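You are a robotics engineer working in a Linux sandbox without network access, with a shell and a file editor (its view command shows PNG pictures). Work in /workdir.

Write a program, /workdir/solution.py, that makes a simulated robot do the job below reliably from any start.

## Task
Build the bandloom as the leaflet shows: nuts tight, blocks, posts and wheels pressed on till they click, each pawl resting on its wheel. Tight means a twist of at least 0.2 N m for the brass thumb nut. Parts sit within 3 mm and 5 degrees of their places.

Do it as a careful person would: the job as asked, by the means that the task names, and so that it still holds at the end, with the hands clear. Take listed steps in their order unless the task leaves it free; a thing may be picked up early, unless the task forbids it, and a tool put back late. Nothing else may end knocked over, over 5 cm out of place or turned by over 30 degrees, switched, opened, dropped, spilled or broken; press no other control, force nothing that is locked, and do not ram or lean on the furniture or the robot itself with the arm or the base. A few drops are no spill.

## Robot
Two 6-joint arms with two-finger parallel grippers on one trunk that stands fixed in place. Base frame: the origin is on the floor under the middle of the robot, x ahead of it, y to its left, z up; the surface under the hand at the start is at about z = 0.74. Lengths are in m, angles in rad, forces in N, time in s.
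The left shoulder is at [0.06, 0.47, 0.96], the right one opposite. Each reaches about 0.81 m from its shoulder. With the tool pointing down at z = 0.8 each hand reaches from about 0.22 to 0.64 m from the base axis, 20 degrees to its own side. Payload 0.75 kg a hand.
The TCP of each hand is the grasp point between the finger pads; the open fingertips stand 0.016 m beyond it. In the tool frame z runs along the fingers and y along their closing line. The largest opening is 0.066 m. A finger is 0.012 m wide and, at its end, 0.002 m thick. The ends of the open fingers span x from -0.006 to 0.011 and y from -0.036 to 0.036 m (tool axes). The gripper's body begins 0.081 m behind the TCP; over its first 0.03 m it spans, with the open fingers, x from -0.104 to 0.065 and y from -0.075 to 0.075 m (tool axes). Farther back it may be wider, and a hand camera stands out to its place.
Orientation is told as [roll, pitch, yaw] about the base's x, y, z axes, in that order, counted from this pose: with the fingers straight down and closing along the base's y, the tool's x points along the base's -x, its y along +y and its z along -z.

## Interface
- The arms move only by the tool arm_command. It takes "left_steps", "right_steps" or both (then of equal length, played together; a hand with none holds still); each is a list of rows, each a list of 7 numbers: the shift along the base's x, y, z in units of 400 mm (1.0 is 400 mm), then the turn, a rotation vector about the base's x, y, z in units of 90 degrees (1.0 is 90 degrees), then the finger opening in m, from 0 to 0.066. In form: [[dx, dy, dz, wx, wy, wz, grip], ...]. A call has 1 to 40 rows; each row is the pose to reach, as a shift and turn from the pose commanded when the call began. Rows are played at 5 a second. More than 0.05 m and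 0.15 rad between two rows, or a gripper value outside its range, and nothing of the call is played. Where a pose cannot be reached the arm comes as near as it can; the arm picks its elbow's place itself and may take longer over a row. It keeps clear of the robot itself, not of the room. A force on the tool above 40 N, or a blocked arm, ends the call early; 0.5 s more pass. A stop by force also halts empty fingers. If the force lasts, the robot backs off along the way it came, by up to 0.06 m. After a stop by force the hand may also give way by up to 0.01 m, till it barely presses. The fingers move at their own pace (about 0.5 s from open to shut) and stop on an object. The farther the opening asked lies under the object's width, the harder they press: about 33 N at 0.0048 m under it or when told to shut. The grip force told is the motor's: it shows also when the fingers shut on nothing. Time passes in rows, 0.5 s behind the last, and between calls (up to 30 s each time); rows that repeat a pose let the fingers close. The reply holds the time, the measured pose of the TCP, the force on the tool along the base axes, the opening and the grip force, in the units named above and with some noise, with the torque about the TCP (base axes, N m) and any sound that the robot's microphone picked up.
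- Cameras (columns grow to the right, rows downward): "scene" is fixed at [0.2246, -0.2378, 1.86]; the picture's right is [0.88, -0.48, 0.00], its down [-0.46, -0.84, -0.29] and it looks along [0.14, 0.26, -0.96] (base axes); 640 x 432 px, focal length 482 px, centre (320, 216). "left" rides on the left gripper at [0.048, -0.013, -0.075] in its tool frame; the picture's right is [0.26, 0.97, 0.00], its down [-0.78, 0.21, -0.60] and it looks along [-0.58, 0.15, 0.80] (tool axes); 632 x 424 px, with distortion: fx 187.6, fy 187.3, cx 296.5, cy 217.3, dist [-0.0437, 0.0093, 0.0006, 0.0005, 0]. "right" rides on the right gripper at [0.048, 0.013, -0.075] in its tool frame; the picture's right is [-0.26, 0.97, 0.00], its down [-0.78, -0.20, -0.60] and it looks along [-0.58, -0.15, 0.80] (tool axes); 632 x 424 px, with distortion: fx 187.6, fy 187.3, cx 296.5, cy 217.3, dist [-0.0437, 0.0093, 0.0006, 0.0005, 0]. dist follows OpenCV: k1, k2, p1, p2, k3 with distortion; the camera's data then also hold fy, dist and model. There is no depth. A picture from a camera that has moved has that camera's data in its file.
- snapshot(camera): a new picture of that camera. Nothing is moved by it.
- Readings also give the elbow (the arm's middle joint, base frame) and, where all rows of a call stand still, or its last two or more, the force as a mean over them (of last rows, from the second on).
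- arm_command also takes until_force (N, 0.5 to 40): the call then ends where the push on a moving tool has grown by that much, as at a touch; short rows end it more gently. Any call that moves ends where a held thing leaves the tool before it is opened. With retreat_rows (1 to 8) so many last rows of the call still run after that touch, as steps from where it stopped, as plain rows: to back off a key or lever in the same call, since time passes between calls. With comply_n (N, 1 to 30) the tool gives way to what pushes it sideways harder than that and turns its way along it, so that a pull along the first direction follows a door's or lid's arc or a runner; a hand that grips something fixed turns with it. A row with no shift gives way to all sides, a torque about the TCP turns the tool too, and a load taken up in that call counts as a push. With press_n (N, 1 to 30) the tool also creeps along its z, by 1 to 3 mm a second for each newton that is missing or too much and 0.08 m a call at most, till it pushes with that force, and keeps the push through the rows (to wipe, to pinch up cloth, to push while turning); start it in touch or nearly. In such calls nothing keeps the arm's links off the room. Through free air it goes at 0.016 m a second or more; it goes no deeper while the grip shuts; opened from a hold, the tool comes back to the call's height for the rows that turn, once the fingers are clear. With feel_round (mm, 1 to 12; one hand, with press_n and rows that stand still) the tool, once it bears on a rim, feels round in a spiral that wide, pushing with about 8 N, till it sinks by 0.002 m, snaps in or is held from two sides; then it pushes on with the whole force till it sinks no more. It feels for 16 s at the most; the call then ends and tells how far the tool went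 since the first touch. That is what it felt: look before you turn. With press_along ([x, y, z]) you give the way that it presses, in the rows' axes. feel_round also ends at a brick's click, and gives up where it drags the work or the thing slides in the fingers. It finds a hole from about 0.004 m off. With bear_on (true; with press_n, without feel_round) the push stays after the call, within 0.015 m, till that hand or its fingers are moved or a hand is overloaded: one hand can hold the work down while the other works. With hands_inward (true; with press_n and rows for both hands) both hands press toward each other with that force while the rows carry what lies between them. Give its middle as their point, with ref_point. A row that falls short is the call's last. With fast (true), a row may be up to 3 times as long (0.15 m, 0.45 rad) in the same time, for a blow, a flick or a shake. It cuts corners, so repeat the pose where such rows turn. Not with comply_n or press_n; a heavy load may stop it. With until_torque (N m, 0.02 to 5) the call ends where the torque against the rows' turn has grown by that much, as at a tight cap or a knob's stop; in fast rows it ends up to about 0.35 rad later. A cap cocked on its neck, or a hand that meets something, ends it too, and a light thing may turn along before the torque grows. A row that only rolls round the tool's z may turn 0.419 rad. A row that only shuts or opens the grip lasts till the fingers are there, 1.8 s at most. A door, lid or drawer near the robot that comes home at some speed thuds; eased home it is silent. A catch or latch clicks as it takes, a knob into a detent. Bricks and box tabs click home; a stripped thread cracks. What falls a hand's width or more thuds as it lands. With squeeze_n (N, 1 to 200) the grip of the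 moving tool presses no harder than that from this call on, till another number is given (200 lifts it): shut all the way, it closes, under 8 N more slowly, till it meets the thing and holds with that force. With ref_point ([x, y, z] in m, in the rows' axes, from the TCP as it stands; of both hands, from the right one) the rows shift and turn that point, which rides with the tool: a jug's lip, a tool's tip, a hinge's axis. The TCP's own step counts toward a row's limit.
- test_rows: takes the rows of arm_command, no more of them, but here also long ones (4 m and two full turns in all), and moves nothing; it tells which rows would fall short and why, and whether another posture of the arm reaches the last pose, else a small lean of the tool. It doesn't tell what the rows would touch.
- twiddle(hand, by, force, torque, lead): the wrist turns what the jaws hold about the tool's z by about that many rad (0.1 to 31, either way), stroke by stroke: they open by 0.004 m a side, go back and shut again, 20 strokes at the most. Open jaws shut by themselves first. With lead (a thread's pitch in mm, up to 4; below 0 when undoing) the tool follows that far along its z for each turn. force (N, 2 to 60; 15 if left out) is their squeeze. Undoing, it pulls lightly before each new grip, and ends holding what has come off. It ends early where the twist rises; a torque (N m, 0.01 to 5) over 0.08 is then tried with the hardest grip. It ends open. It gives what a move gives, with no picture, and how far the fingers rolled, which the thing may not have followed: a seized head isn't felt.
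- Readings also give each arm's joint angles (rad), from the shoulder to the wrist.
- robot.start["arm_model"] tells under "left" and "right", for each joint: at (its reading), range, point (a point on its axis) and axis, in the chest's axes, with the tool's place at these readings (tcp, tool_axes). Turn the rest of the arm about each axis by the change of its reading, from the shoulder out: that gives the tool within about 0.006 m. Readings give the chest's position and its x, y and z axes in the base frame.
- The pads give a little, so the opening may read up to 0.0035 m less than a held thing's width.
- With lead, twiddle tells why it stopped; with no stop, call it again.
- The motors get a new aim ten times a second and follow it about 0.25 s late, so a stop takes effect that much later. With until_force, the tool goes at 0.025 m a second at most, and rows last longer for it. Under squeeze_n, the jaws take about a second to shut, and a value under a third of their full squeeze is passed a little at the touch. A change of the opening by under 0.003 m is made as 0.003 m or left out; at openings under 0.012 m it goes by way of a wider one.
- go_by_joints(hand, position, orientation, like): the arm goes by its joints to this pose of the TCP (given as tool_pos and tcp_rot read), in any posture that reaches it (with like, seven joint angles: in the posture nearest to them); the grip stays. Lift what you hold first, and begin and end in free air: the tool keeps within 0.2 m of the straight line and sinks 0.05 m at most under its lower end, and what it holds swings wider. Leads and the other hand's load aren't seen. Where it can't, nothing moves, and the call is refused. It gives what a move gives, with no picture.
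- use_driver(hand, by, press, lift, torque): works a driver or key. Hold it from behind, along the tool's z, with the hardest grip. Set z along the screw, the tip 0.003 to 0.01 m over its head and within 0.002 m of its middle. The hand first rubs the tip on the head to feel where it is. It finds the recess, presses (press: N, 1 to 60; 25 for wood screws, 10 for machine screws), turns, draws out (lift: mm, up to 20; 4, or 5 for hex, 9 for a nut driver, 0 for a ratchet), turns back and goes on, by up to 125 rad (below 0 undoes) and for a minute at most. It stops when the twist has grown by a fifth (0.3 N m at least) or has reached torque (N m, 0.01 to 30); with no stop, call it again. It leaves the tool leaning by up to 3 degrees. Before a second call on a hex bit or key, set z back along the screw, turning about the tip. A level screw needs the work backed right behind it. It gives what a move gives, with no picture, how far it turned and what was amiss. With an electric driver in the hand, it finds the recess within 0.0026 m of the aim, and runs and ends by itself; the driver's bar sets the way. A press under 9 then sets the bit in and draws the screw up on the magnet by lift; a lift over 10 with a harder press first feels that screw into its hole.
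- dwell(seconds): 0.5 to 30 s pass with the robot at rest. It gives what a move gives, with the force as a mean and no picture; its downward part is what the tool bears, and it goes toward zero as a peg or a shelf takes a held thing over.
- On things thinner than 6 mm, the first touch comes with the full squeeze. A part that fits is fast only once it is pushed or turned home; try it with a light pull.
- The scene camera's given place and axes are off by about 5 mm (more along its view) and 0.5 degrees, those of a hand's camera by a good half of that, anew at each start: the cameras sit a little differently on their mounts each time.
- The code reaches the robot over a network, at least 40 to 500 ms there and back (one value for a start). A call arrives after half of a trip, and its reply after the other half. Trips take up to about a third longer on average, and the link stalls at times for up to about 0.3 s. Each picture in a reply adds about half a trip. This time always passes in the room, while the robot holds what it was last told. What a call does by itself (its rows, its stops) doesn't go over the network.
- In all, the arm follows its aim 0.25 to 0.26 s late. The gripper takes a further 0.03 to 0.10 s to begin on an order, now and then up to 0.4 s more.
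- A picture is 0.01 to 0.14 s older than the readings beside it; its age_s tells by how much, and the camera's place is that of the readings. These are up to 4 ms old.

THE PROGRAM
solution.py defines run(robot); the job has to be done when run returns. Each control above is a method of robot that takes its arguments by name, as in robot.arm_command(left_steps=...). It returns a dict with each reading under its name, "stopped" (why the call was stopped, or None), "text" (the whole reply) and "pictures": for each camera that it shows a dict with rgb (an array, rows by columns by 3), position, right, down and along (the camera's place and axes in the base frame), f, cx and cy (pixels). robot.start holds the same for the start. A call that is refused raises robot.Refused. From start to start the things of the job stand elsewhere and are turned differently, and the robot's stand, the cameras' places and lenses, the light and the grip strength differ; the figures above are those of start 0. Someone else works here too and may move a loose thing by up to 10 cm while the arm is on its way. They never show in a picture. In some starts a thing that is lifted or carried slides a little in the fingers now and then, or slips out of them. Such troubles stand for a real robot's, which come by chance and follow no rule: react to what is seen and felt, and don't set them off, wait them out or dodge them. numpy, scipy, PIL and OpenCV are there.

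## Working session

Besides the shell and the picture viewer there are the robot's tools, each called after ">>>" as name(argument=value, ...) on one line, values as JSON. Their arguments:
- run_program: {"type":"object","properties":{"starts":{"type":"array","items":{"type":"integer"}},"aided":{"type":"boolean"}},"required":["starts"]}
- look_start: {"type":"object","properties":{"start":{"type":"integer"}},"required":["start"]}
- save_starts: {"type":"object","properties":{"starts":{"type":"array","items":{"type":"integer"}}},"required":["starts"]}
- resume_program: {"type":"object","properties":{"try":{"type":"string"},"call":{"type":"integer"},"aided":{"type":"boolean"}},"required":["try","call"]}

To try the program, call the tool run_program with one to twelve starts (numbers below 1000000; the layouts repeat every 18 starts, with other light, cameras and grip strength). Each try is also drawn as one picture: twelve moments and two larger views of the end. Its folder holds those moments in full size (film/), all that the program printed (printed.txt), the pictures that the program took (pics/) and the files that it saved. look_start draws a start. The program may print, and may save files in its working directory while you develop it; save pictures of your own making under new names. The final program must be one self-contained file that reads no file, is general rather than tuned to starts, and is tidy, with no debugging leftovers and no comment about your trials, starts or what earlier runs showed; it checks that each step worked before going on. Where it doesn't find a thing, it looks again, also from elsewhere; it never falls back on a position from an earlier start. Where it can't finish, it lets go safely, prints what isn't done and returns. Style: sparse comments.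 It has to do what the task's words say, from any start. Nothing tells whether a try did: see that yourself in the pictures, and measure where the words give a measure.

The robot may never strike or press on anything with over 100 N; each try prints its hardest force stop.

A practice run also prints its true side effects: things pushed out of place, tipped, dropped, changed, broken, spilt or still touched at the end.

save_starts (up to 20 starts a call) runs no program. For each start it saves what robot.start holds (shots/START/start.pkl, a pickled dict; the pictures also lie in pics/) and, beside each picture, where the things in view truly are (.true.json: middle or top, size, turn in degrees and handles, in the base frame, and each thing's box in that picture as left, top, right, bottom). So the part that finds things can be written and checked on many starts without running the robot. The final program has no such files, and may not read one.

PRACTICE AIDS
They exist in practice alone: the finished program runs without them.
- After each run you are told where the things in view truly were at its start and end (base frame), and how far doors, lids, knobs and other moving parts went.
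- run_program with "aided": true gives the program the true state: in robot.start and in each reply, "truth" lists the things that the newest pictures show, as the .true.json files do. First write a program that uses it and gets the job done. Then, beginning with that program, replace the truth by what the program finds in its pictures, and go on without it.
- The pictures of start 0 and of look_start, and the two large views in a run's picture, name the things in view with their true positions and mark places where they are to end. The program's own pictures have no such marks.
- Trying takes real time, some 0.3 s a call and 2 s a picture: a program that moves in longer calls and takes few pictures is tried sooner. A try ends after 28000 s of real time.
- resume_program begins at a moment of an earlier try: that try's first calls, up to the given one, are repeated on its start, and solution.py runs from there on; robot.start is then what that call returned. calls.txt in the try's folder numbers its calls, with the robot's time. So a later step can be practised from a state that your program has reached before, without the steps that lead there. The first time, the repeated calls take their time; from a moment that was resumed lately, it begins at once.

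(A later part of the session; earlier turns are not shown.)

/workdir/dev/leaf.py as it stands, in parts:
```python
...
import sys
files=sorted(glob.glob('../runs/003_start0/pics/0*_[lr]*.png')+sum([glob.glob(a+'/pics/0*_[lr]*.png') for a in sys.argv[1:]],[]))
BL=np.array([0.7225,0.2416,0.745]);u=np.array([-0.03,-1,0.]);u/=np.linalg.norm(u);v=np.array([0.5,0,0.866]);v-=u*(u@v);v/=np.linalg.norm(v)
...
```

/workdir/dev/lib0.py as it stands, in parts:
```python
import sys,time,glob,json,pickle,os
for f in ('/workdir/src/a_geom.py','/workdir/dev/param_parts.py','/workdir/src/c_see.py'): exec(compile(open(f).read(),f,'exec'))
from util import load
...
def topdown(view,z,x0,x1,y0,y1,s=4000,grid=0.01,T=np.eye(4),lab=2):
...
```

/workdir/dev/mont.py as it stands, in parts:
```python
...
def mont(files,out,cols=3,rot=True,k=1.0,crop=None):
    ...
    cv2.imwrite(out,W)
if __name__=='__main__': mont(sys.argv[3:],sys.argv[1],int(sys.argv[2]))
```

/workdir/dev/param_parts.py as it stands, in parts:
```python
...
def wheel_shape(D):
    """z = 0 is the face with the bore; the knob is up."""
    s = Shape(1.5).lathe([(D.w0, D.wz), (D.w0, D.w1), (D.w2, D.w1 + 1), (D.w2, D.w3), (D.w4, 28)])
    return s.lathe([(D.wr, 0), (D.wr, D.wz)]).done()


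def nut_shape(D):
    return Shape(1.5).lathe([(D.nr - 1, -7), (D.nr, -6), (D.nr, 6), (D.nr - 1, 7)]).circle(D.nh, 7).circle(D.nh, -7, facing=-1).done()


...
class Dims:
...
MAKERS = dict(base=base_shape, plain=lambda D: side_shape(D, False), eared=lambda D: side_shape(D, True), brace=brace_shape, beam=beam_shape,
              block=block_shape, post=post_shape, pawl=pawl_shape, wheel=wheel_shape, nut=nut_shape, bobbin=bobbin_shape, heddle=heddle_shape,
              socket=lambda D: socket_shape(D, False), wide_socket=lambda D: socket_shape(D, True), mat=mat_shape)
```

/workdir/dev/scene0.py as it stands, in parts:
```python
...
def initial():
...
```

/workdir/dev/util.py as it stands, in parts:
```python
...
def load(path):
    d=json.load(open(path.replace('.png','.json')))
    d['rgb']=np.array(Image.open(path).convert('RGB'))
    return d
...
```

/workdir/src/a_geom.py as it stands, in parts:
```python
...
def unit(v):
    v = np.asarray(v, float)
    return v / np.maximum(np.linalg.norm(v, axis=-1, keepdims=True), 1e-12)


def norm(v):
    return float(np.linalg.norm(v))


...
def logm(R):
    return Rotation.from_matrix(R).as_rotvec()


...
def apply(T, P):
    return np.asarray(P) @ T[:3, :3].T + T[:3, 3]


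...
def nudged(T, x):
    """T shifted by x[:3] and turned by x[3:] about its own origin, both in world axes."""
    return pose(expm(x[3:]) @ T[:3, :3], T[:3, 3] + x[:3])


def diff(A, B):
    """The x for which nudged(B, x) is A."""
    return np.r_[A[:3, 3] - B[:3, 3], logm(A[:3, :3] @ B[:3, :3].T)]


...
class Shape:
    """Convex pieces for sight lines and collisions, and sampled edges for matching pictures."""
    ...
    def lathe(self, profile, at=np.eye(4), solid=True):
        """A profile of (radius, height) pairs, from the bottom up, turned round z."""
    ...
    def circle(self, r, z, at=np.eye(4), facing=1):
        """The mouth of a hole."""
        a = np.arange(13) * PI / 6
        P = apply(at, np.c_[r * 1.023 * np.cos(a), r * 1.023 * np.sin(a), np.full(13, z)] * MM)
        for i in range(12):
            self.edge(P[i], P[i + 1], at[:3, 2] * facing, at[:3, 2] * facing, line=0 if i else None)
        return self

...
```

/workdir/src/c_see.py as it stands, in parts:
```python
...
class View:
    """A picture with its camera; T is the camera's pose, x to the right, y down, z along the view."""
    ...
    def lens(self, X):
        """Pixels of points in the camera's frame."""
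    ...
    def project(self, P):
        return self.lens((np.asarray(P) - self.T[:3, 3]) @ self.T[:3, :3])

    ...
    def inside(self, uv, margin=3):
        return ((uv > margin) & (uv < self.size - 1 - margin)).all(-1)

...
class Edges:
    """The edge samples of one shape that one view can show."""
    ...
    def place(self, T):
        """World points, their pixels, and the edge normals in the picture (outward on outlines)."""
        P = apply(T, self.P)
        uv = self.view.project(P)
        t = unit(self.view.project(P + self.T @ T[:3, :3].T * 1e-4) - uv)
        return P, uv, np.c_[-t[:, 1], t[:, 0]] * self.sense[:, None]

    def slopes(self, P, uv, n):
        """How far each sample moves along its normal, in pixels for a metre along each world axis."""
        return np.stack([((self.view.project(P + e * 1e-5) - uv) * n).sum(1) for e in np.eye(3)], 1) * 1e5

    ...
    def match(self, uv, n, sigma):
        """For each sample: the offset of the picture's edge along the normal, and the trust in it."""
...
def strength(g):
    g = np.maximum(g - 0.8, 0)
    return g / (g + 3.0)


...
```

View /workdir/pics/m.png

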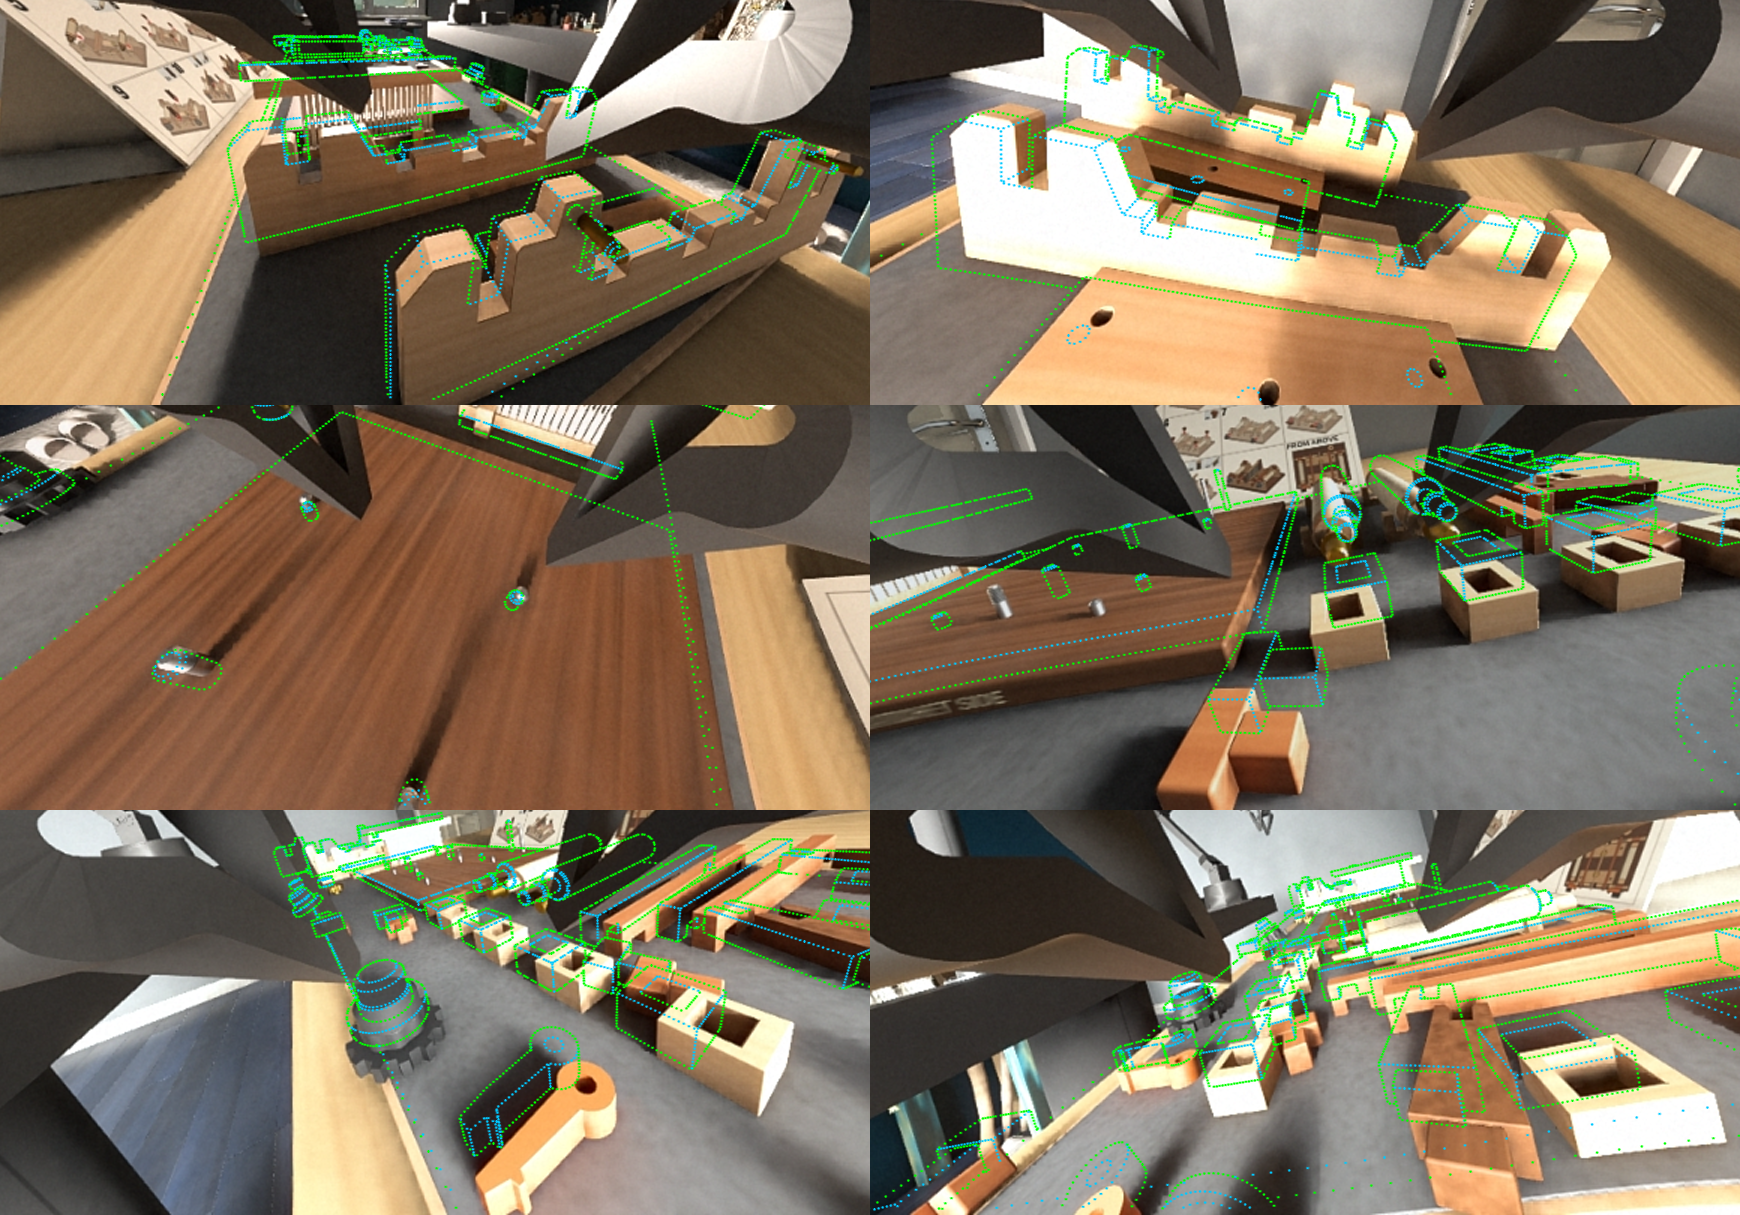

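```bash
cd /workdir/dev; cat > bundle.py <<'E'
from scene0 import *
from explore_lib import ik,fk,rpy
P='../runs/006_start0/pics/'
def field(view,r):
    t=cv2.GaussianBlur(view.tone,(0,0),0.8)
    gx=cv2.Sobel(t,cv2.CV_32F,1,0)/8;gy=cv2.Sobel(t,cv2.CV_32F,0,1)/8
    a,b,c=(gx*gx).mean(2),(gy*gy).mean(2),(gx*gy).mean(2)
    m=np.sqrt(a+b);th=0.5*np.arctan2(2*c,a-b);s=strength(m*0.5)
    out=[]
    k=cv2.getStructuringElement(cv2.MORPH_ELLIPSE,(2*r+1,2*r+1))
    for i in range(12):
        x=(s*np.exp((np.cos(2*(th-i*PI/12))-1)*7)).astype(np.float32)
        x=cv2.GaussianBlur(cv2.dilate(x,k),(0,0),r*.6+.1)
        out.append(x-0.7*cv2.GaussianBlur(x,(0,0),3*r+3))
    return np.array(out)
class MView(View):
    def open_to(s,P,others=()):
        ok=View.open_to(s,P,others);uv=s.project(P[ok]).astype(int)
        if s.mask is not None: ok[ok]=~s.mask[uv[:,1],uv[:,0]]
        return ok
def views():
    files=sorted(glob.glob(P+'*_[lr]*.png'))[2:]
    V=[]
    masks={}
    for side in('left','right'):
        m=np.zeros((424,632),np.uint8)
        if side=='left':
            for poly in ([(228,156),(150,162),(80,190),(30,240),(0,250),(0,424),(120,424),(190,290),(242,180)],[(350,188),(440,225),(530,280),(632,300),(632,424),(400,424),(345,210)]): cv2.fillPoly(m,[np.array(poly)],1)
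        else:
            for poly in ([(232,182),(140,222),(50,275),(0,300),(0,424),(175,424),(236,200)],[(354,152),(450,152),(540,172),(632,225),(632,424),(470,424),(410,290),(350,175)]): cv2.fillPoly(m,[np.array(poly)],1)
        masks[side]=cv2.dilate(m,np.ones((7,7)))>0
    for f in files:
        v=MView(load(f));v.side='left' if 'left' in f else 'right';v.mask=masks[v.side];v.name=os.path.basename(f)[:-4];v.T0=v.T.copy();v.tone=v.tone.astype(np.float16);V.append(v)
    return V
def near(v,ob,S,d=0.4):
    return [j for j,(k,T) in enumerate(ob) if norm(apply(T,S[k].middle)-v.T[:3,3])-S[k].radius<d]
def all_edges(v,ob,S,spacing,d=0.3):
    th=[(S[k],T) for k,T in ob];out=[]
    for j in near(v,ob,S,d):
        e=Edges(v,S[ob[j][0]],ob[j][1],th[:j]+th[j+1:],spacing)
        if len(e)>3: out.append((j,e))
    return out
def coarse(v,ob,S,st=0.010,sr=0.04,rng=np.random.default_rng(0)):
    v.tone=v.tone.astype(np.float32)
    es=all_edges(v,ob,S,5)
    Pw,n,w=[],[],[]
    for j,e in es:
        a,b,c=e.place(ob[j][1]);Pw.append(a);n.append(c);w.append(np.where(e.outline,1,.5)*np.clip(.25/np.linalg.norm(a-v.T[:3,3],axis=1),0,2)**1.5)
    Pw,n,w=map(np.concatenate,(Pw,n,w));b=np.round(np.arctan2(n[:,1],n[:,0])/PI*12).astype(int)%12
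    sel=rng.choice(len(Pw),min(len(Pw),350),replace=False,p=w/w.sum());Pw,b=Pw[sel],b[sel]
    def sc(X,F):
        R=Rotation.from_rotvec(X[:,3:]).as_matrix()@v.T[:3,:3]
        uv=v.lens(np.matmul((Pw[None]-(v.T[:3,3]+X[:,None,:3])).astype(np.float32),R.astype(np.float32)));ok=v.inside(uv);uv=np.where(ok[...,None],uv+.5,0).astype(int)
        return (F[b,uv[...,1],uv[...,0]]*ok*~v.mask[uv[...,1],uv[...,0]]).mean(1)
    sig=np.array([st]*3+[sr]*3);X=rng.normal(size=(4000,6))*sig
    for r,k in((7,.3),(4,.15),(2,.07),(1,.035)):
        F=field(v,r)
        for it in range(3):
            s=sc(X,F)-0.0015*((X/sig)**2).sum(1);o=np.argsort(-s)[:40];E=X[o];best=s[o[0]]
            X=np.r_[E,np.repeat(E,25,0)+rng.normal(size=(1000,6))*sig*k*rng.uniform(.2,1,(1000,1))+(E[rng.integers(40,size=1000)]-E[rng.integers(40,size=1000)])*rng.uniform(0,.6,(1000,1))]
    v.T=nudged(v.T,E[0]);v.tone=v.tone.astype(np.float16)
    return best
def refine_cam(v,ob,S,sigmas=(3,2,1.5,1,1),prior=(0.02,0.06)):
    v.tone=v.tone.astype(np.float32)
    for k,sg in enumerate(sigmas):
        if k%2==0: es=all_edges(v,ob,S,3)
        H=np.diag([prior[0]**-2]*3+[prior[1]**-2]*3);g=H@diff(v.T0,v.T);tot=[]
        for j,e in es:
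            Pw,uv,n=e.place(ob[j][1]);G=e.slopes(Pw,uv,n);r,w,q=e.match(uv,n,sg);J=-np.c_[G,np.cross(Pw-v.T[:3,3],G)]
            H+=(J.T*w)@J*.2;g+=J.T@(w*r)*.2;tot.append(q)
        v.T=nudged(v.T,np.linalg.solve(H,g)*1.3)
    v.tone=v.tone.astype(np.float16)
    return np.concatenate(tot).mean()
if __name__=='__main__':
    ob=initial();V=views();res={}
    for v in V[int(sys.argv[1])::2]:
        a=coarse(v,ob,S);b=refine_cam(v,ob,S);res[v.name]=(v.T,a,b)
        d=diff(v.T,v.T0);print(v.name,'%.2f %.2f'%(a,b),(d[:3]*1000).round(1),np.degrees(d[3:]).round(1),flush=True)
    pickle.dump(res,open('cams%s.pkl'%sys.argv[1],'wb'))
E
export OMP_NUM_THREADS=1 OPENBLAS_NUM_THREADS=1; time (python3 bundle.py 0 > b0.txt & python3 bundle.py 1 > b1.txt; wait); cat b0.txt
```

```text
007_left 0.21 0.42 [ 4.9  6.6 -5.9] [-1.5  2.4  1.4]
019_left 0.22 0.45 [ 5.5  3.5 -4.7] [-1.5  2.3  1.9]
031_left 0.22 0.47 [ 3.4  1.4 -2.1] [-2.5  1.   1.1]
043_left 0.25 0.51 [ 1.4  8.2 -4.6] [-0.3  2.2  2.6]
055_left 0.21 0.47 [ 1.2  3.1 -2.2] [-2.1  1.8  2.5]
067_left 0.18 0.47 [ 4.1  7.  -2.9] [0.3 2.1 2.9]
079_left 0.17 0.38 [ 2.4 -2.5 -5.2] [-1.9  0.9  3.9]
091_left 0.26 0.51 [-1.   6.  -3.8] [-2.2  1.6  0.9]
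103_left 0.29 0.52 [ 1.2  3.3 -3.5] [-1.5  2.   1.5]
115_left 0.28 0.49 [-1.3  0.9 -0.9] [-1.2 -0.1  1.7]
126_left 0.26 0.49 [-0.5  2.3 -6.3] [-1.9  1.4  1.4]
138_left 0.35 0.57 [-0.9  6.2 -1.8] [-1.3  2.   2.6]
149_left 0.31 0.52 [-1.9 -0.3 -0.5] [-1.4  0.2  1.7]
161_left 0.28 0.48 [-0.4  6.4 -4.8] [-2.1  1.6  1.8]
172_left 0.31 0.54 [4.  2.  1.4] [-2.6  1.6  2.2]
183_left 0.21 0.42 [-0.   2.3  2.1] [-2.5 -1.1  2. ]
194_left 0.25 0.45 [-2.9  4.9 -3. ] [-2.1 -0.6  1.3]
205_left 0.22 0.40 [5.4 4.8 5.4] [-1.7  0.9  0.5]
216_left 0.40 0.66 [-4.7  4.5 -5.3] [-2.6  0.3  3. ]
227_left 0.30 0.49 [-2.7  6.9 -2. ] [-2.6  1.5  2.2]
238_left 0.30 0.54 [4.4 3.9 2. ] [-1.6  0.5  3.2]
249_left 0.27 0.43 [-1.  -0.4 -3. ] [-2.3 -0.7  2.4]
260_left 0.28 0.52 [-2.2  5.5 -2.7] [-2.7  1.2  2.6]
270_left 0.20 0.53 [ 1.7  7.9 -5.4] [-2.7 -1.5  2.9]
281_left 0.24 0.44 [-1.5  2.4 -1.7] [-2.8 -1.2  2.3]
292_left 0.23 0.42 [-5.9  7.  -2.3] [-3.3 -1.5  2.2]
302_left 0.23 0.41 [ 3.5  5.4 -2.2] [-2.4 -0.   1.6]
313_left 0.27 0.53 [-0.8  4.2  0.2] [-3.1 -1.2  1.6]
326_right 0.20 0.52 [-0.1 11.6  2.6] [0.8 1.9 1.7]
337_right 0.29 0.51 [ 3.5  7.  -1.1] [-2.5  1.   1.1]
347_right 0.28 0.57 [14.3 -8.5  3. ] [-2.6  0.3 -1.6]
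358_right 0.15 0.42 [-14.4  -0.1  -0.7] [ 1.1 -1.  -0.8]
369_right 0.18 0.53 [14.2 -6.7 -1.4] [-2.5  0.2 -0.9]
379_right 0.19 0.59 [  9.6 -11.2   2.7] [-2.5  0.3 -0.8]
390_right 0.23 0.49 [-5.4 -0.6  3.5] [-0.5  1.8  1. ]
400_right 0.25 0.56 [ 8.5 11.3  0.9] [1.8 1.7 1.9]
411_right 0.21 0.60 [18.6 -6.   4.6] [-1.8 -1.2 -0.7]
421_right 0.20 0.48 [-4.2  4.3  2.3] [-0.1  2.1  0.4]
432_right 0.27 0.57 [ 3.4  3.1 -2.7] [-0.9  2.4  0.6]
442_right 0.18 0.49 [  0.3 -21.    6. ] [ 3.5  1.  -3.8]
453_right 0.16 0.45 [-4.3  2.4  3.2] [-0.5  2.4  0.1]
463_right 0.22 0.52 [ 4.5  3.6 -3.7] [-1.   2.4  0.3]
474_right 0.18 0.41 [-3.  -6.2  2.2] [-0.7  2.   0.3]
484_right 0.23 0.47 [-0.6 -3.6 -0. ] [-1.1  3.   0.4]
495_right 0.25 0.54 [6.3 9.4 1.9] [-0.1  2.   2. ]
505_right 0.21 0.55 [10.4 -7.7  5.7] [-1.4  1.6 -2. ]
515_right 0.24 0.58 [ 2.9 -9.   0.8] [-1.8  1.7  0.1]
526_right 0.35 0.55 [ 6.2 -3.1 -2.9] [-2.   1.  -0.2]
535_right 0.30 0.54 [-1.9 -1.9  0. ] [-1.1  2.8  0.3]
546_right 0.22 0.54 [ 5.8 10.6  2.8] [0.9 1.5 2. ]
556_right 0.26 0.47 [  4.1 -10.5   3.1] [-1.7  1.6 -1.1]
566_right 0.18 0.50 [-6.2 10.8  3. ] [1.  0.8 0.1]
577_right 0.21 0.40 [ 0.3 -2.4 -9.5] [-4.4  0.6  0.5]
587_right 0.17 0.40 [ 7.  -8.5 -5.3] [-4.8  1.  -0.8]
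597_right 0.15 0.40 [-6.2  3.4  0.8] [-2.8  1.2  2. ]
608_right 0.32 0.57 [ 3.6 11.1  1.8] [0.9 0.8 2.3]
618_right 0.07 0.27 [-17.8  -1.6  18.9] [-1.6  0.4  4.6]
real	1m0.263s
user	1m55.364s
sys	0m3.596s
```

```bash
cd /workdir/dev; cat > bundle2.py <<'E'
from bundle import *
import re,inspect
FIX={'mid'} if 0 else set()
def shapes_with_jac(dims):
    S={};JD={};keys=list(dims)
    class Rec:
        def __init__(s,d): s.d=d;s.used=set()
        def __getattr__(s,k): s.used.add(k);return s.d[k]
    orig=Shape.count;odone=Shape.done
    for k,f in MAKERS.items():
        rec=[];Shape.count=lambda s,l:(rec.append(orig(s,l)),rec[-1])[1]
        r=Rec(dims);S[k]=f(r);JD[k]=([],[])
        def quick(s): s.P=np.concatenate(s.rows)[:,:3];return s
        Shape.done=quick
        for u in r.used:
            it=iter(rec);Shape.count=lambda s,l:next(it)
            d=dict(dims);d[u]+=1e-4;JD[k][0].append(keys.index(u));JD[k][1].append((f(Dims(d)).P-S[k].P)/1e-4)
        JD[k]=(np.array(JD[k][0]),np.stack(JD[k][1],-1));Shape.done=odone
    Shape.count=orig
    return S,JD
def step(V,ob,dims,sg,ob0,dims0,dsig=2.0,dmax=0.25):
    S,JD=shapes_with_jac(dims);keys=list(dims)
    nv,no=len(V),len(ob);N=6*(nv+no)+len(keys);H=np.zeros((N,N));g=np.zeros(N);Q={}
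    for a,v in enumerate(V):
        v.tone=v.tone.astype(np.float32);qq=[]
        for j,e in all_edges(v,ob,S,3,dmax):
            k,T=ob[j];Pw,uv,n=e.place(T);G=e.slopes(Pw,uv,n);r,w,q=e.match(uv,n,sg)
            J=np.c_[-G,-np.cross(Pw-v.T[:3,3],G),G,np.cross(Pw-T[:3,3],G),np.einsum('ni,nik->nk',G@T[:3,:3],JD[k][1][e.i])]
            ix=np.r_[6*a+np.arange(6),6*(nv+j)+np.arange(6),6*(nv+no)+JD[k][0]]
            w=w*.3
            H[np.ix_(ix,ix)]+=(J.T*w)@J;g[ix]+=J.T@(w*r);Q.setdefault(j,[]).append(q);qq.append(q)
        v.q=np.concatenate(qq).mean()
        v.tone=v.tone.astype(np.float16)
        i=6*a+np.arange(6);W=np.array([.02]*3+[.06]*3)**-2;H[i,i]+=W;g[i]+=W*diff(v.T0,v.T)
    for j,(k,T) in enumerate(ob):
        i=6*(nv+j)+np.arange(6);W=np.array([.01]*3+[.3]*3)**-2
        flat=j in FLAT
        if flat: W=np.array([.01,.01,.01,.0005,.0005,.3])**-2
        if k in('beam',): W=np.array([.01,.01,.01,.01,.01,.1])**-2
        H[i,i]+=W;g[i]+=W*diff(ob0[j][1],T)
        if j in TRUE:
            c=apply(T,S[k].middle);J=np.c_[np.eye(3),np.cross(np.eye(3),c-T[:3,3]).T];w=0.0004**-2
            H[np.ix_(i,i)]+=w*J.T@J;g[i]+=w*J.T@(TRUE[j]-c)
        if flat and k!='heddle' and k!='mat':
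            z=apply(T,S[k].corners)[:,2].min();w=0.0001**-2;H[i[2],i[2]]+=w;g[i[2]]+=w*(0.749-z)
    i=6*(nv+no)+np.arange(len(keys));H[i,i]+=np.array([1e4 if k in FIXED else dsig**-2 for k in keys]);g[i]+=np.array([(dims0[k]-dims[k])*(1e4 if k in FIXED else 4.**-2) for k in keys])
    x=np.linalg.solve(H,g)*1.3
    for a,v in enumerate(V): v.T=nudged(v.T,x[6*a:6*a+6])
    for j in range(no): ob[j][1]=nudged(ob[j][1],x[6*(nv+j):6*(nv+j)+6])
    for k,d in zip(keys,x[6*(nv+no):]): dims[k]+=d
    return S,{j:np.concatenate(q).mean() for j,q in Q.items()}
FLAT={0,1,2,3,4,5,8,11,14,15,21,22,23,24,25,26,27}
FIXED={'wall'}
_o=initial();TRUE={j:apply(_o[j][1],S[_o[j][0]].middle) for j in list(range(9))+[11,14,15]}
def restore():
    V=views();ob,dims,cams=pickle.load(open('state.pkl','rb'))
    for v in V: v.T,v.q=cams[v.name]
    d=dict(DIMS);d.update({k:x for k,x in dims.items() if k in d})
    return V,ob,d
def store(V,ob,dims): pickle.dump((ob,dims,{v.name:(v.T,getattr(v,'q',0)) for v in V}),open('state.pkl','wb'))
if __name__=='__main__':
    V=views();c=pickle.load(open('cams0.pkl','rb'));c.update(pickle.load(open('cams1.pkl','rb')))
    for v in V: v.T=c[v.name][0];v.q=c[v.name][2]
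    ob=initial();dims=dict(DIMS);U=[v for v in V if v.q>0.39]
    for sg in (4,4,3,3,3,2,2,2,1.5,1.5,1,1):
        S,Q=step(U,ob,dims,sg,initial(),DIMS,dsig=.3 if sg>3 else 1.5);print(sg,np.mean([v.q for v in U]),flush=True)
    print({(j,ob[j][0]):round(float(q),2) for j,q in sorted(Q.items())});print(' '.join('%s=%.1f'%kv for kv in dims.items()));store(V,ob,dims)
E
time python3 bundle2.py
cat > show.py <<'E'
from bundle2 import *
V,ob,dims=restore();S={k:f(Dims(dims)) for k,f in MAKERS.items()};th=[(S[k],T) for k,T in ob]
def best(j,n=3,at=None):
    k,T=ob[j];c=apply(T,S[k].middle if at is None else np.array(at)*MM);L=[]
    for v in V:
        if v.q<0.45: continue
        uv=v.project(c[None])[0]
        if v.inside(uv,25) and v.open_to(c[None],th[:j]+th[j+1:])[0]: L.append((norm(c-v.T[:3,3]),v,uv))
    L.sort(key=lambda a:a[0]);return L[:n]
def virt(v,c,half,size=330):
    z=unit(c-v.T[:3,3]);x=unit(np.cross(z,EZ+.3*v.T[:3,1]));y=np.cross(z,x);f=size/2/(half/norm(c-v.T[:3,3]))
    g=(np.arange(size)-size/2+.5)/f;X,Y=np.meshgrid(g,g);uv=v.project(v.T[:3,3]+z+X[...,None]*x+Y[...,None]*y).astype(np.float32)
    im=cv2.remap(np.ascontiguousarray(v.rgb[...,::-1]),uv,None,cv2.INTER_CUBIC)
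    def pr(P): d=P-v.T[:3,3];return np.c_[d@x,d@y]/(d@z)[:,None]*f+size/2-.5
    return im,pr
def tile(j,v,at=None,half=None,size=330,draw=True):
    k,T=ob[j];c=apply(T,S[k].middle if at is None else np.array(at)*MM);im,pr=virt(v,c,half or S[k].radius*1.15,size)
    e=Edges(v,S[k],T,th[:j]+th[j+1:],1.5)
    if draw:
      for (u,w),o in zip(pr(apply(T,e.P)),e.outline): cv2.circle(im,(int(u*16),int(w*16)),16,(0,255,0) if o else (255,200,0),-1,cv2.LINE_AA,4)
    cv2.putText(im,'%d %s'%(j,v.name[:3]),(2,12),0,.45,(255,0,255),1)
    return im
E
python3 -c "
from show import *
ims=[]
for j,at,h in [(15,None,None),(8,None,None),(14,None,None),(19,None,None),(20,None,None),(11,None,None),(10,None,None),(7,(0,0,90),.035),(4,(-82,0,11),.03),(23,None,None),(17,None,None),(25,None,None)]:
    b=best(j,5,at)
    for d,v,uv in b[0::2]: ims.append(tile(j,v,at,h))
mont(ims,'../pics/m.png',6)
"
```

```text
4 0.7363237943017297
4 0.7620308889515248
3 0.7442432467315127
3 0.7535988730398815
3 0.7601769795844071
2 0.7304165199335996
2 0.7415476405195162
2 0.7465724118944805
1.5 0.7172408752792628
1.5 0.7246934679916477
1 0.6697653516579497
1 0.6783151552734185
{(0, 'base'): 0.65, (1, 'plain'): 0.75, (2, 'eared'): 0.76, (3, 'heddle'): 0.64, (4, 'brace'): 0.78, (5, 'brace'): 0.78, (6, 'beam'): 0.63, (7, 'beam'): 0.63, (8, 'pawl'): 0.73, (9, 'pawl'): 0.65, (10, 'bobbin'): 0.64, (11, 'nut'): 0.55, (12, 'nut'): 0.53, (13, 'wheel'): 0.51, (14, 'wheel'): 0.55, (15, 'block'): 0.72, (16, 'block'): 0.74, (17, 'block'): 0.71, (18, 'block'): 0.32, (19, 'post'): 0.6, (20, 'post'): 0.37, (21, 'socket'): 0.75, (22, 'socket'): 0.73, (23, 'socket'): 0.73, (24, 'socket'): 0.74, (25, 'wide_socket'): 0.67, (26, 'wide_socket'): 0.71, (27, 'mat'): 0.66}
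bt=11.6 mid=-20.7 dow=54.9 stud=40.1 wall=82.0 dx=70.1 dr=1.9 dh=8.3 sr=2.6 sh=21.0 pr=2.3 ph=45.9 px=69.5 py=95.7 H=74.9 h=49.9 cz=62.9 cx=138.1 bx=115.0 bw=6.5 bz=45.0 r1=79.9 r2=70.0 e1=92.9 e2=91.0 e3=73.9 e4=69.9 eH=88.8 nx=54.9 nw=6.4 nz=40.0 mw=10.4 mz=37.0 wt=6.7 fx=84.9 fy=57.0 ft=9.7 hr=3.4 hr2=3.5 ex=81.8 ez=79.7 er=2.8 el=24.6 k1=74.1 k2=89.8 kz=9.9 kh=22.1 kt=5.7 jr=6.0 j0=93.3 j1=73.3 br=14.1 c0=90.3 cr=8.9 c1=90.8 ar=5.7 a1=107.5 ow=13.7 ot=6.7 oh=14.8 sw=5.9 st=6.9 sl=17.2 p0=15.8 p1=11.9 pH=63.8 ps=4.2 pz=49.7 pt=7.9 tw=10.3 tt=8.0 tl=0.5 ey=8.6 aw=4.5 aw2=5.5 aw3=-0.1 aw4=1.5 ak=29.7 t0=31.2 t1=31.8 t2=33.2 t3=34.4 ty=8.2 al=41.7 eh=3.2 w0=15.2 wz=8.0 w1=16.0 w2=15.5 w3=24.9 w4=12.0 wr=23.3 nr=13.0 nh=3.4 yr=13.7 yz=22.2 yh=27.4 yo=3.4 ht=3.6 hh=15.9 hw=61.1 hb=66.1 hc=54.6 ux=16.9 uy=12.9 uh=13.0 uw=5.7 vx=13.0 vy=13.5 vh=17.8 mx=171.1 my=431.3
real	1m9.592s
user	1m14.317s
sys	0m0.250s
```

View /workdir/pics/m.png

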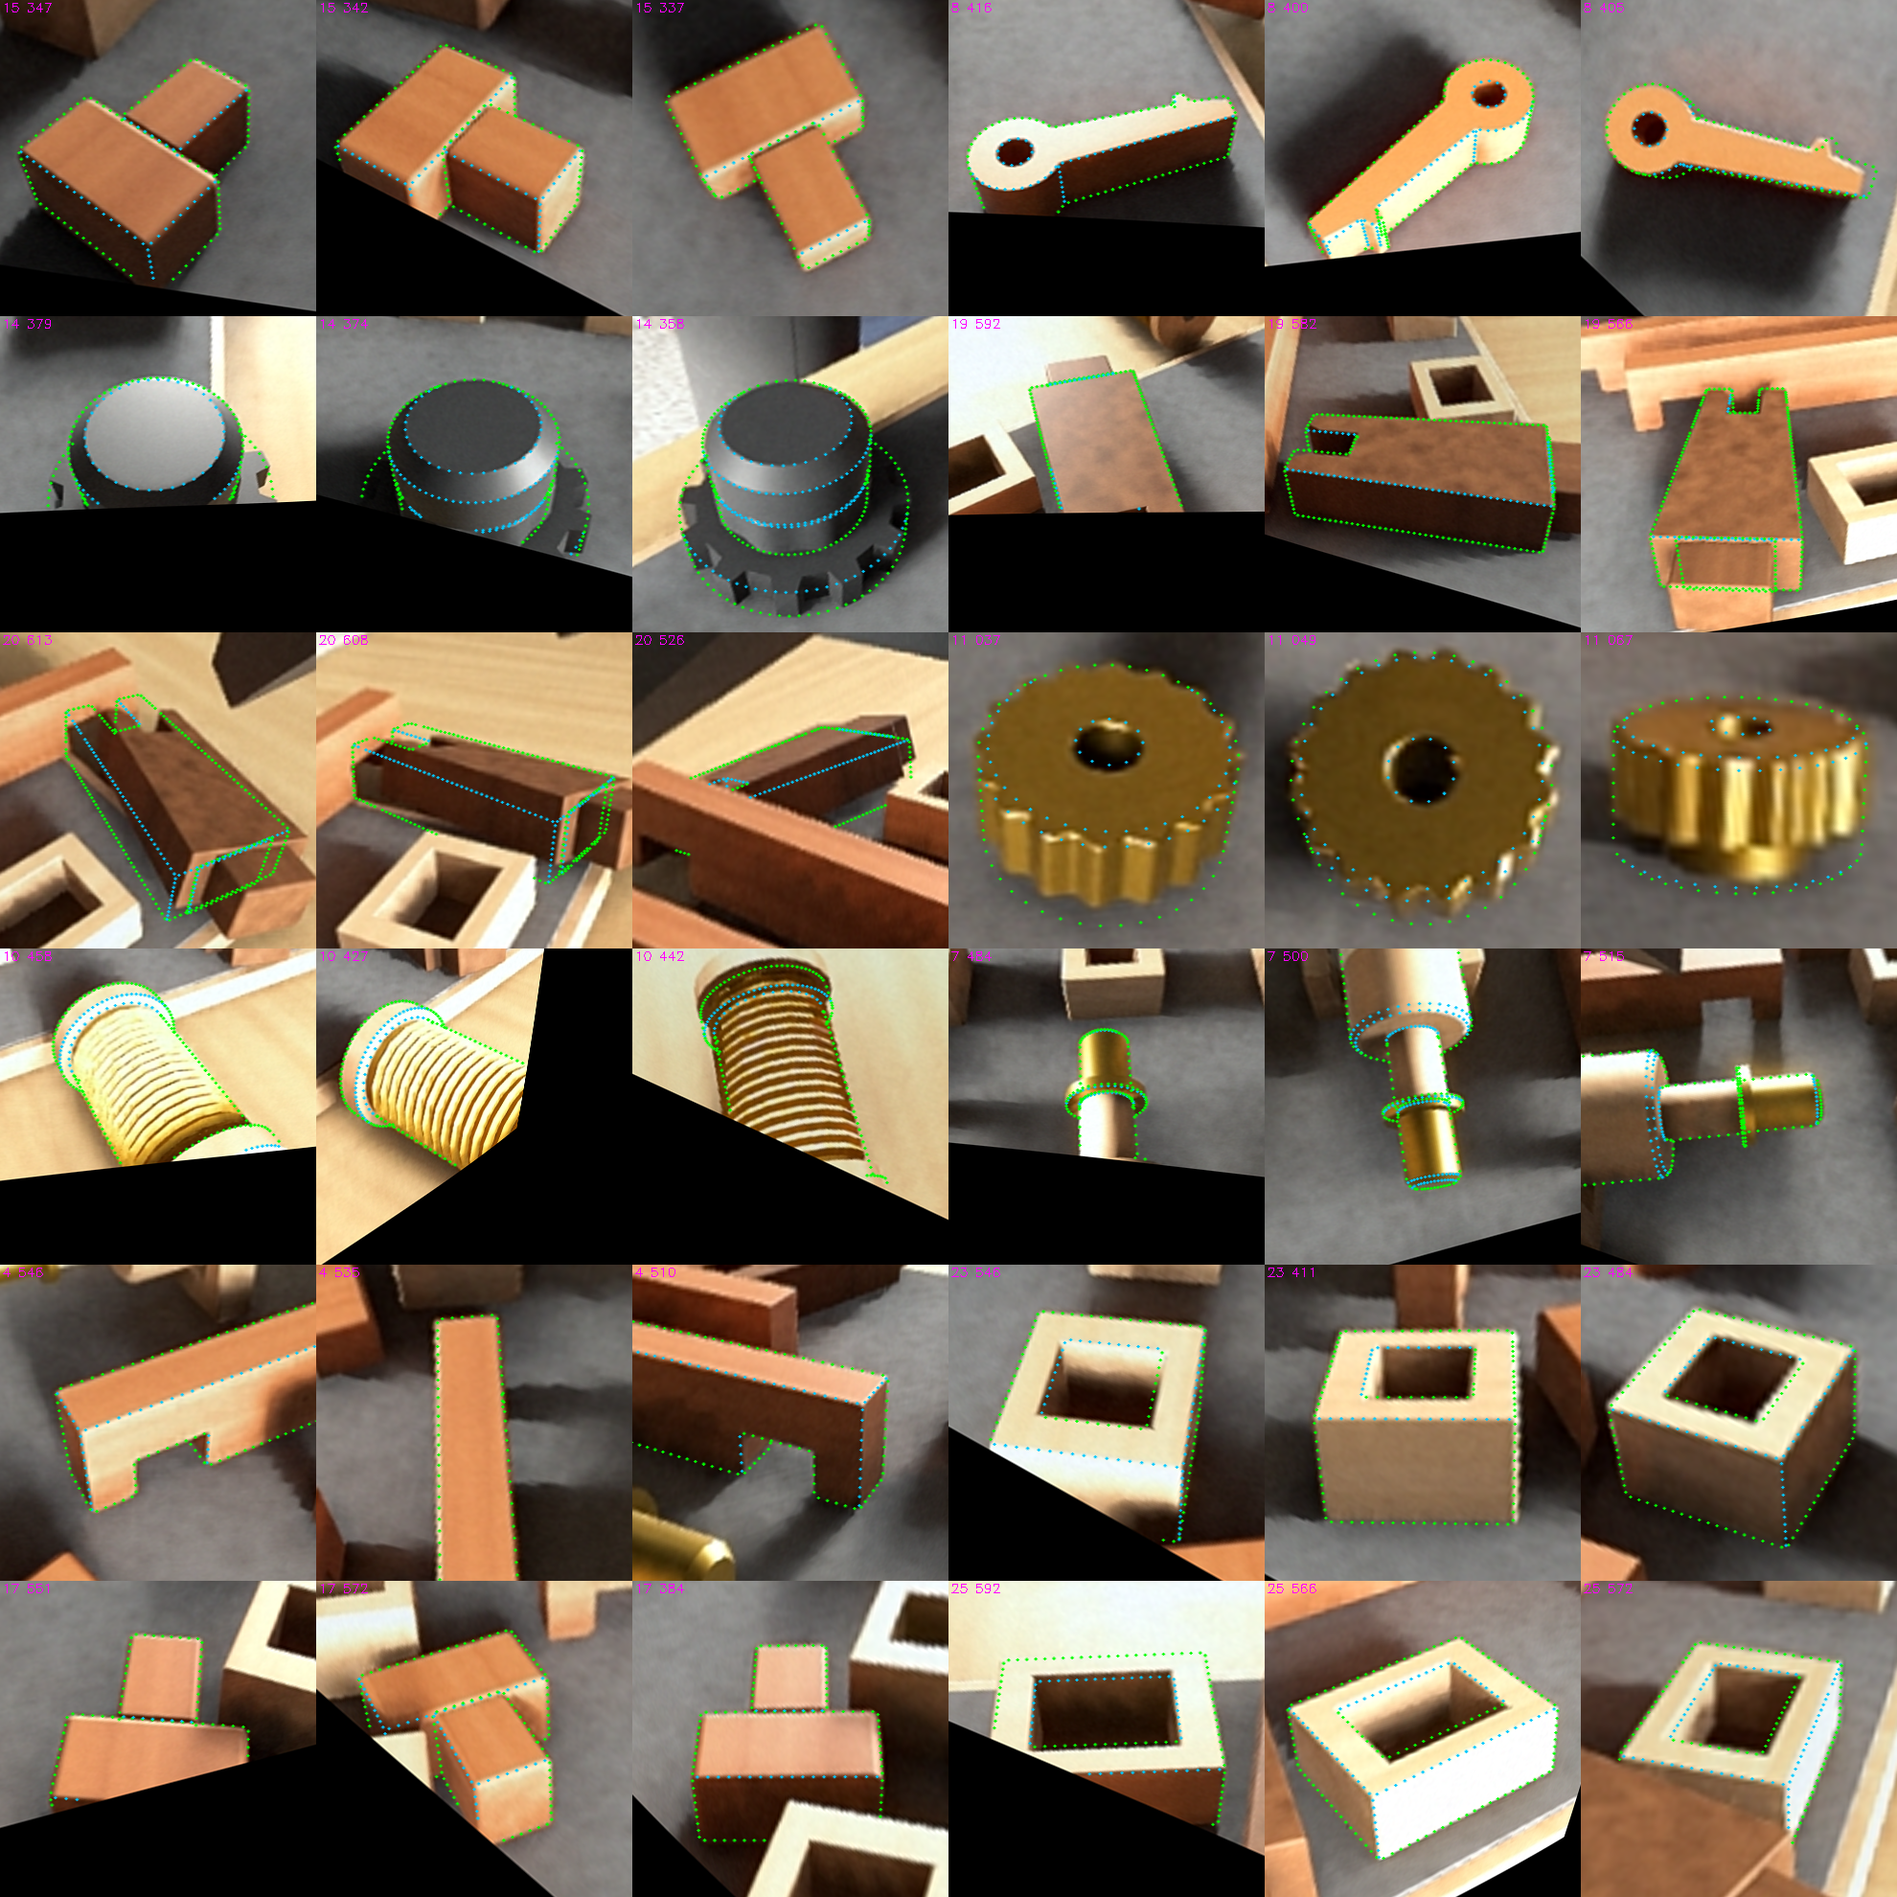

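```bash
cd /workdir/dev; python3 - <<'E'
s=open('param_parts.py').read()
s=s.replace("lathe([(D.nr - 1, -7), (D.nr, -6), (D.nr, 6), (D.nr - 1, 7)])","lathe([(D.nb, -7), (D.nb, D.nq), (D.nr, D.nq), (D.nr, 7)])").replace("nr=13,","nr=13, nb=7.5, nq=-3,")
s=s.replace("(D.w0, D.w1), (D.w2, D.w1 + 1), (D.w2, D.w3)","(D.w0, D.w3)")
open('param_parts.py','w').write(s)
E
cat > r2.py <<'E'
from bundle2 import *
V,ob,dims=restore();dims.update(tl=12.5,tt=7,c1=92.5,w0=15.3,c0=90)
d0=dict(dims);S={k:f(Dims(dims)) for k,f in MAKERS.items()}
def refit_obj(j,n=40,st=0.005,sr=0.3):
    k,T0=ob[j];th=[(S[a],T) for a,T in ob];rng=np.random.default_rng(1);c=T0[:3,3]
    vs=sorted([v for v in V if v.q>.5 and v.open_to(c[None])[0]],key=lambda v:norm(v.T[:3,3]-c))[:6];res=[]
    for v in vs: v.tone=v.tone.astype(np.float32)
    for t in range(n):
        T=nudged(T0,rng.normal(size=6)*([st]*3+[sr]*3))
        for it,sg in enumerate((5,4,3,3,2,2,1.5,1)):
            if it%2==0: es=[e for e in (Edges(v,S[k],T,th[:j]+th[j+1:],3) for v in vs) if len(e)>3]
            H=np.diag([.005**-2]*3+[.2**-2]*3);g=np.zeros(6);qq=[np.zeros(20)]
            for e in es:
                Pw,uv,nn=e.place(T);G=e.slopes(Pw,uv,nn);r,w,q=e.match(uv,nn,sg);J=np.c_[G,np.cross(Pw-T[:3,3],G)];H+=(J.T*w)@J;g+=J.T@(w*r);qq.append(q)
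            T=nudged(T,np.linalg.solve(H,g)*1.4)
        res.append((np.concatenate(qq).mean(),T))
    q,T=max(res,key=lambda a:a[0]);ob[j][1]=T;print(j,k,q,T[:3,3])
for j in (18,20,12,13,10): refit_obj(j)
for v in V:
    if v.q<.55:
        old=v.T,refine_cam(v,ob,S,(1,));v.T=v.T0;coarse(v,ob,S);v.q=refine_cam(v,ob,S)
        if old[1]>v.q: v.T,v.q=old
        print(v.name,old[1],v.q)
U=[v for v in V if v.q>.5];print(len(U),len(V))
o0=[[k,T.copy() if j not in FLAT and k!='beam' else initial()[j][1]] for j,(k,T) in enumerate(ob)]
for sg in (2,2,1.5,1,1,.8,.8,.7): S,Q=step(U,ob,dims,sg,o0,d0,dmax=.18)
print({(j,ob[j][0]):round(float(q),2) for j,q in sorted(Q.items())});print(' '.join('%s=%.1f'%kv for kv in dims.items()));store(V,ob,dims)
for k,T in ob: print(k,(T[:3,3]*1000).round(1),np.degrees(logm(T[:3,:3])).round(1))
E
time python3 r2.py
python3 -c "
from show import *
ims=[]
for j,at,h in [(0,(0,20,10),.025),(0,(70,96,25),.04),(0,(70,34,5),.015),(2,(82,-6,70),.04),(1,(0,0,45),.03),(1,(115,0,60),.04),(1,(0,42,10),.012),(3,(42,0,-60),.035),(7,(0,0,-85),.035),(7,(0,0,48),.04)]:
    b=best(j,5,at)
    for d,v,uv in b[0::2]: ims.append(tile(j,v,at,h,300))
b=best(14,50);b.sort(key=lambda a:-unit(a[1].T[:3,3]-ob[14][1][:3,3])[2])
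for d,v,uv in b[:3]: ims.append(cv2.convertScaleAbs(topdown(v,0.008,-.03,.03,-.03,.03,5000,0.005,T=ob[14][1]),alpha=1.8))
b=best(13,50);b.sort(key=lambda a:-unit(a[1].T[:3,3]-ob[13][1][:3,3])@ob[13][1][:3,2])
for d,v,uv in b[:3]: ims.append(cv2.convertScaleAbs(topdown(v,0.008,-.03,.03,-.03,.03,5000,0.005,T=ob[13][1]),alpha=1.8))
mont(ims,'../pics/m.png',6)
"
```

```text
18 block 0.497906025816937 [ 0.3096 -0.3329  0.7526]
20 post 0.6395122059469596 [ 0.6698 -0.3431  0.7568]
12 nut 0.589890934642002 [0.311  0.3449 0.7484]
13 wheel 0.5314314278831657 [0.3188 0.1072 0.7483]
10 bobbin 0.5053019267797499 [ 0.4436 -0.3886  0.7538]
079_left 0.3657650929419619 0.6036380124781641
085_left 0.23359934788055528 0.592220180450594
155_left 0.3944269504945591 0.6899429681188844
405_right 0.503862850387019 0.6826186578387708
442_right 0.5143776657861752 0.6681953645129335
447_right 0.41595451928172844 0.6163341311372197
468_right 0.28025750443700564 0.5427264519329918
479_right 0.4922604724317429 0.6250146462627726
561_right 0.48806788838254755 0.6974764770403827
618_right 0.23030051021701178 0.7320751965804869
114 114
{(0, 'base'): 0.58, (1, 'plain'): 0.71, (2, 'eared'): 0.72, (3, 'heddle'): 0.59, (4, 'brace'): 0.74, (5, 'brace'): 0.76, (6, 'beam'): 0.61, (7, 'beam'): 0.6, (8, 'pawl'): 0.7, (9, 'pawl'): 0.64, (10, 'bobbin'): 0.63, (11, 'nut'): 0.53, (13, 'wheel'): 0.57, (14, 'wheel'): 0.56, (15, 'block'): 0.63, (16, 'block'): 0.67, (17, 'block'): 0.66, (18, 'block'): 0.6, (19, 'post'): 0.68, (20, 'post'): 0.75, (21, 'socket'): 0.7, (22, 'socket'): 0.66, (23, 'socket'): 0.67, (24, 'socket'): 0.68, (25, 'wide_socket'): 0.65, (26, 'wide_socket'): 0.65, (27, 'mat'): 0.61}
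bt=11.2 mid=-20.8 dow=54.9 stud=40.1 wall=82.0 dx=69.9 dr=2.0 dh=8.3 sr=2.6 sh=20.8 pr=2.6 ph=46.0 px=70.0 py=95.6 H=74.8 h=49.8 cz=62.8 cx=138.0 bx=115.0 bw=6.5 bz=44.9 r1=79.8 r2=69.9 e1=92.9 e2=90.9 e3=73.8 e4=69.9 eH=88.7 nx=54.9 nw=6.4 nz=39.9 mw=10.4 mz=36.9 wt=6.7 fx=84.9 fy=57.0 ft=9.6 hr=3.4 hr2=3.5 ex=81.9 ez=79.5 er=2.9 el=24.9 k1=74.1 k2=89.8 kz=9.8 kh=21.9 kt=5.7 jr=6.0 j0=93.4 j1=72.9 br=14.2 c0=90.0 cr=8.9 c1=92.5 ar=5.9 a1=107.1 ow=13.7 ot=6.7 oh=14.5 sw=5.9 st=6.8 sl=17.3 p0=15.9 p1=11.9 pH=63.4 ps=4.9 pz=49.4 pt=7.9 tw=9.8 tt=6.7 tl=11.7 ey=8.6 aw=4.6 aw2=5.5 aw3=-0.1 aw4=1.5 ak=29.4 t0=31.0 t1=31.8 t2=33.8 t3=34.3 ty=8.4 al=41.7 eh=3.2 w0=15.4 wz=7.9 w1=16.0 w2=15.5 w3=24.9 w4=11.9 wr=23.9 nr=12.6 nb=7.7 nq=-2.4 nh=3.4 yr=13.7 yz=22.3 yh=27.5 yo=3.4 ht=3.6 hh=15.9 hw=60.7 hb=66.2 hc=54.7 ux=16.8 uy=12.9 uh=12.8 uw=5.7 vx=13.0 vy=13.6 vh=17.7 mx=171.0 my=431.1
base [530.2  92.6 761.7] [ -0.    0.  -90.2]
plain [494.8 392.8 748.7] [  0.   -0.  179.9]
eared [433.  516.9 749.1] [  0.   -0.  173.6]
heddle [554.8 289.8 818.1] [ 0.   0.  -0.1]
brace [ 558.4 -225.9  748.9] [-0.   0.  -0.1]
brace [ 593.2 -264.1  748.9] [-0. -0. -4.]
beam [ 565.2 -109.6  770.2] [ -0.1 -90.   -0.2]
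beam [ 565.  -171.6  770.5] [ -0.1 -89.9  -0.2]
pawl [ 373.3 -269.4  755. ] [  4.1 180.   -0. ]
pawl [ 398.2 -347.1  755.1] [   9.4   13.1 -103.2]
bobbin [ 444.  -389.2  754.5] [-88.2 -20.8 -23.1]
nut [359.2 232.6 755.9] [-0.  -0.  -5.9]
nut [311.  344.9 748.4] [ -8.  -15.7  55.4]
wheel [318.3 107.4 748.2] [ -0.7 -20.4   3. ]
wheel [ 333.6 -192.2  749. ] [-0.   0.  -4.7]
block [380.5 -72.2 755.7] [-89.8   7.9  -7.9]
block [327.8 -11.8 755.5] [  -6.6 -122.7  123.6]
block [ 441.1 -263.7  755.9] [-89.2 -13.1  11.5]
block [ 309.3 -333.3  752.5] [-87.4 -19.4 -20. ]
post [ 508.9 -335.6  756.8] [-89.2  14.9 -14.3]
post [ 669.7 -343.   756.6] [-91.4  27.2   2.2]
socket [ 421.7 -107.6  748.8] [-0.  -0.  -0.2]
socket [ 421.6 -167.6  748.9] [-0.  -0.  -0.3]
socket [ 421.4 -227.5  749. ] [-0.  -0.  -0.1]
socket [ 421.1 -287.4  749. ] [-0.   0.  -0.1]
wide_socket [ 553.  -323.9  748.9] [-0.  -0.  -0.3]
wide_socket [ 627.8 -324.1  749. ] [-0.  -0.  -0.4]
mat [494.1  84.1 748. ] [-0.   0.  -0.1]
real	1m7.102s
user	1m9.760s
sys	0m0.506s
```

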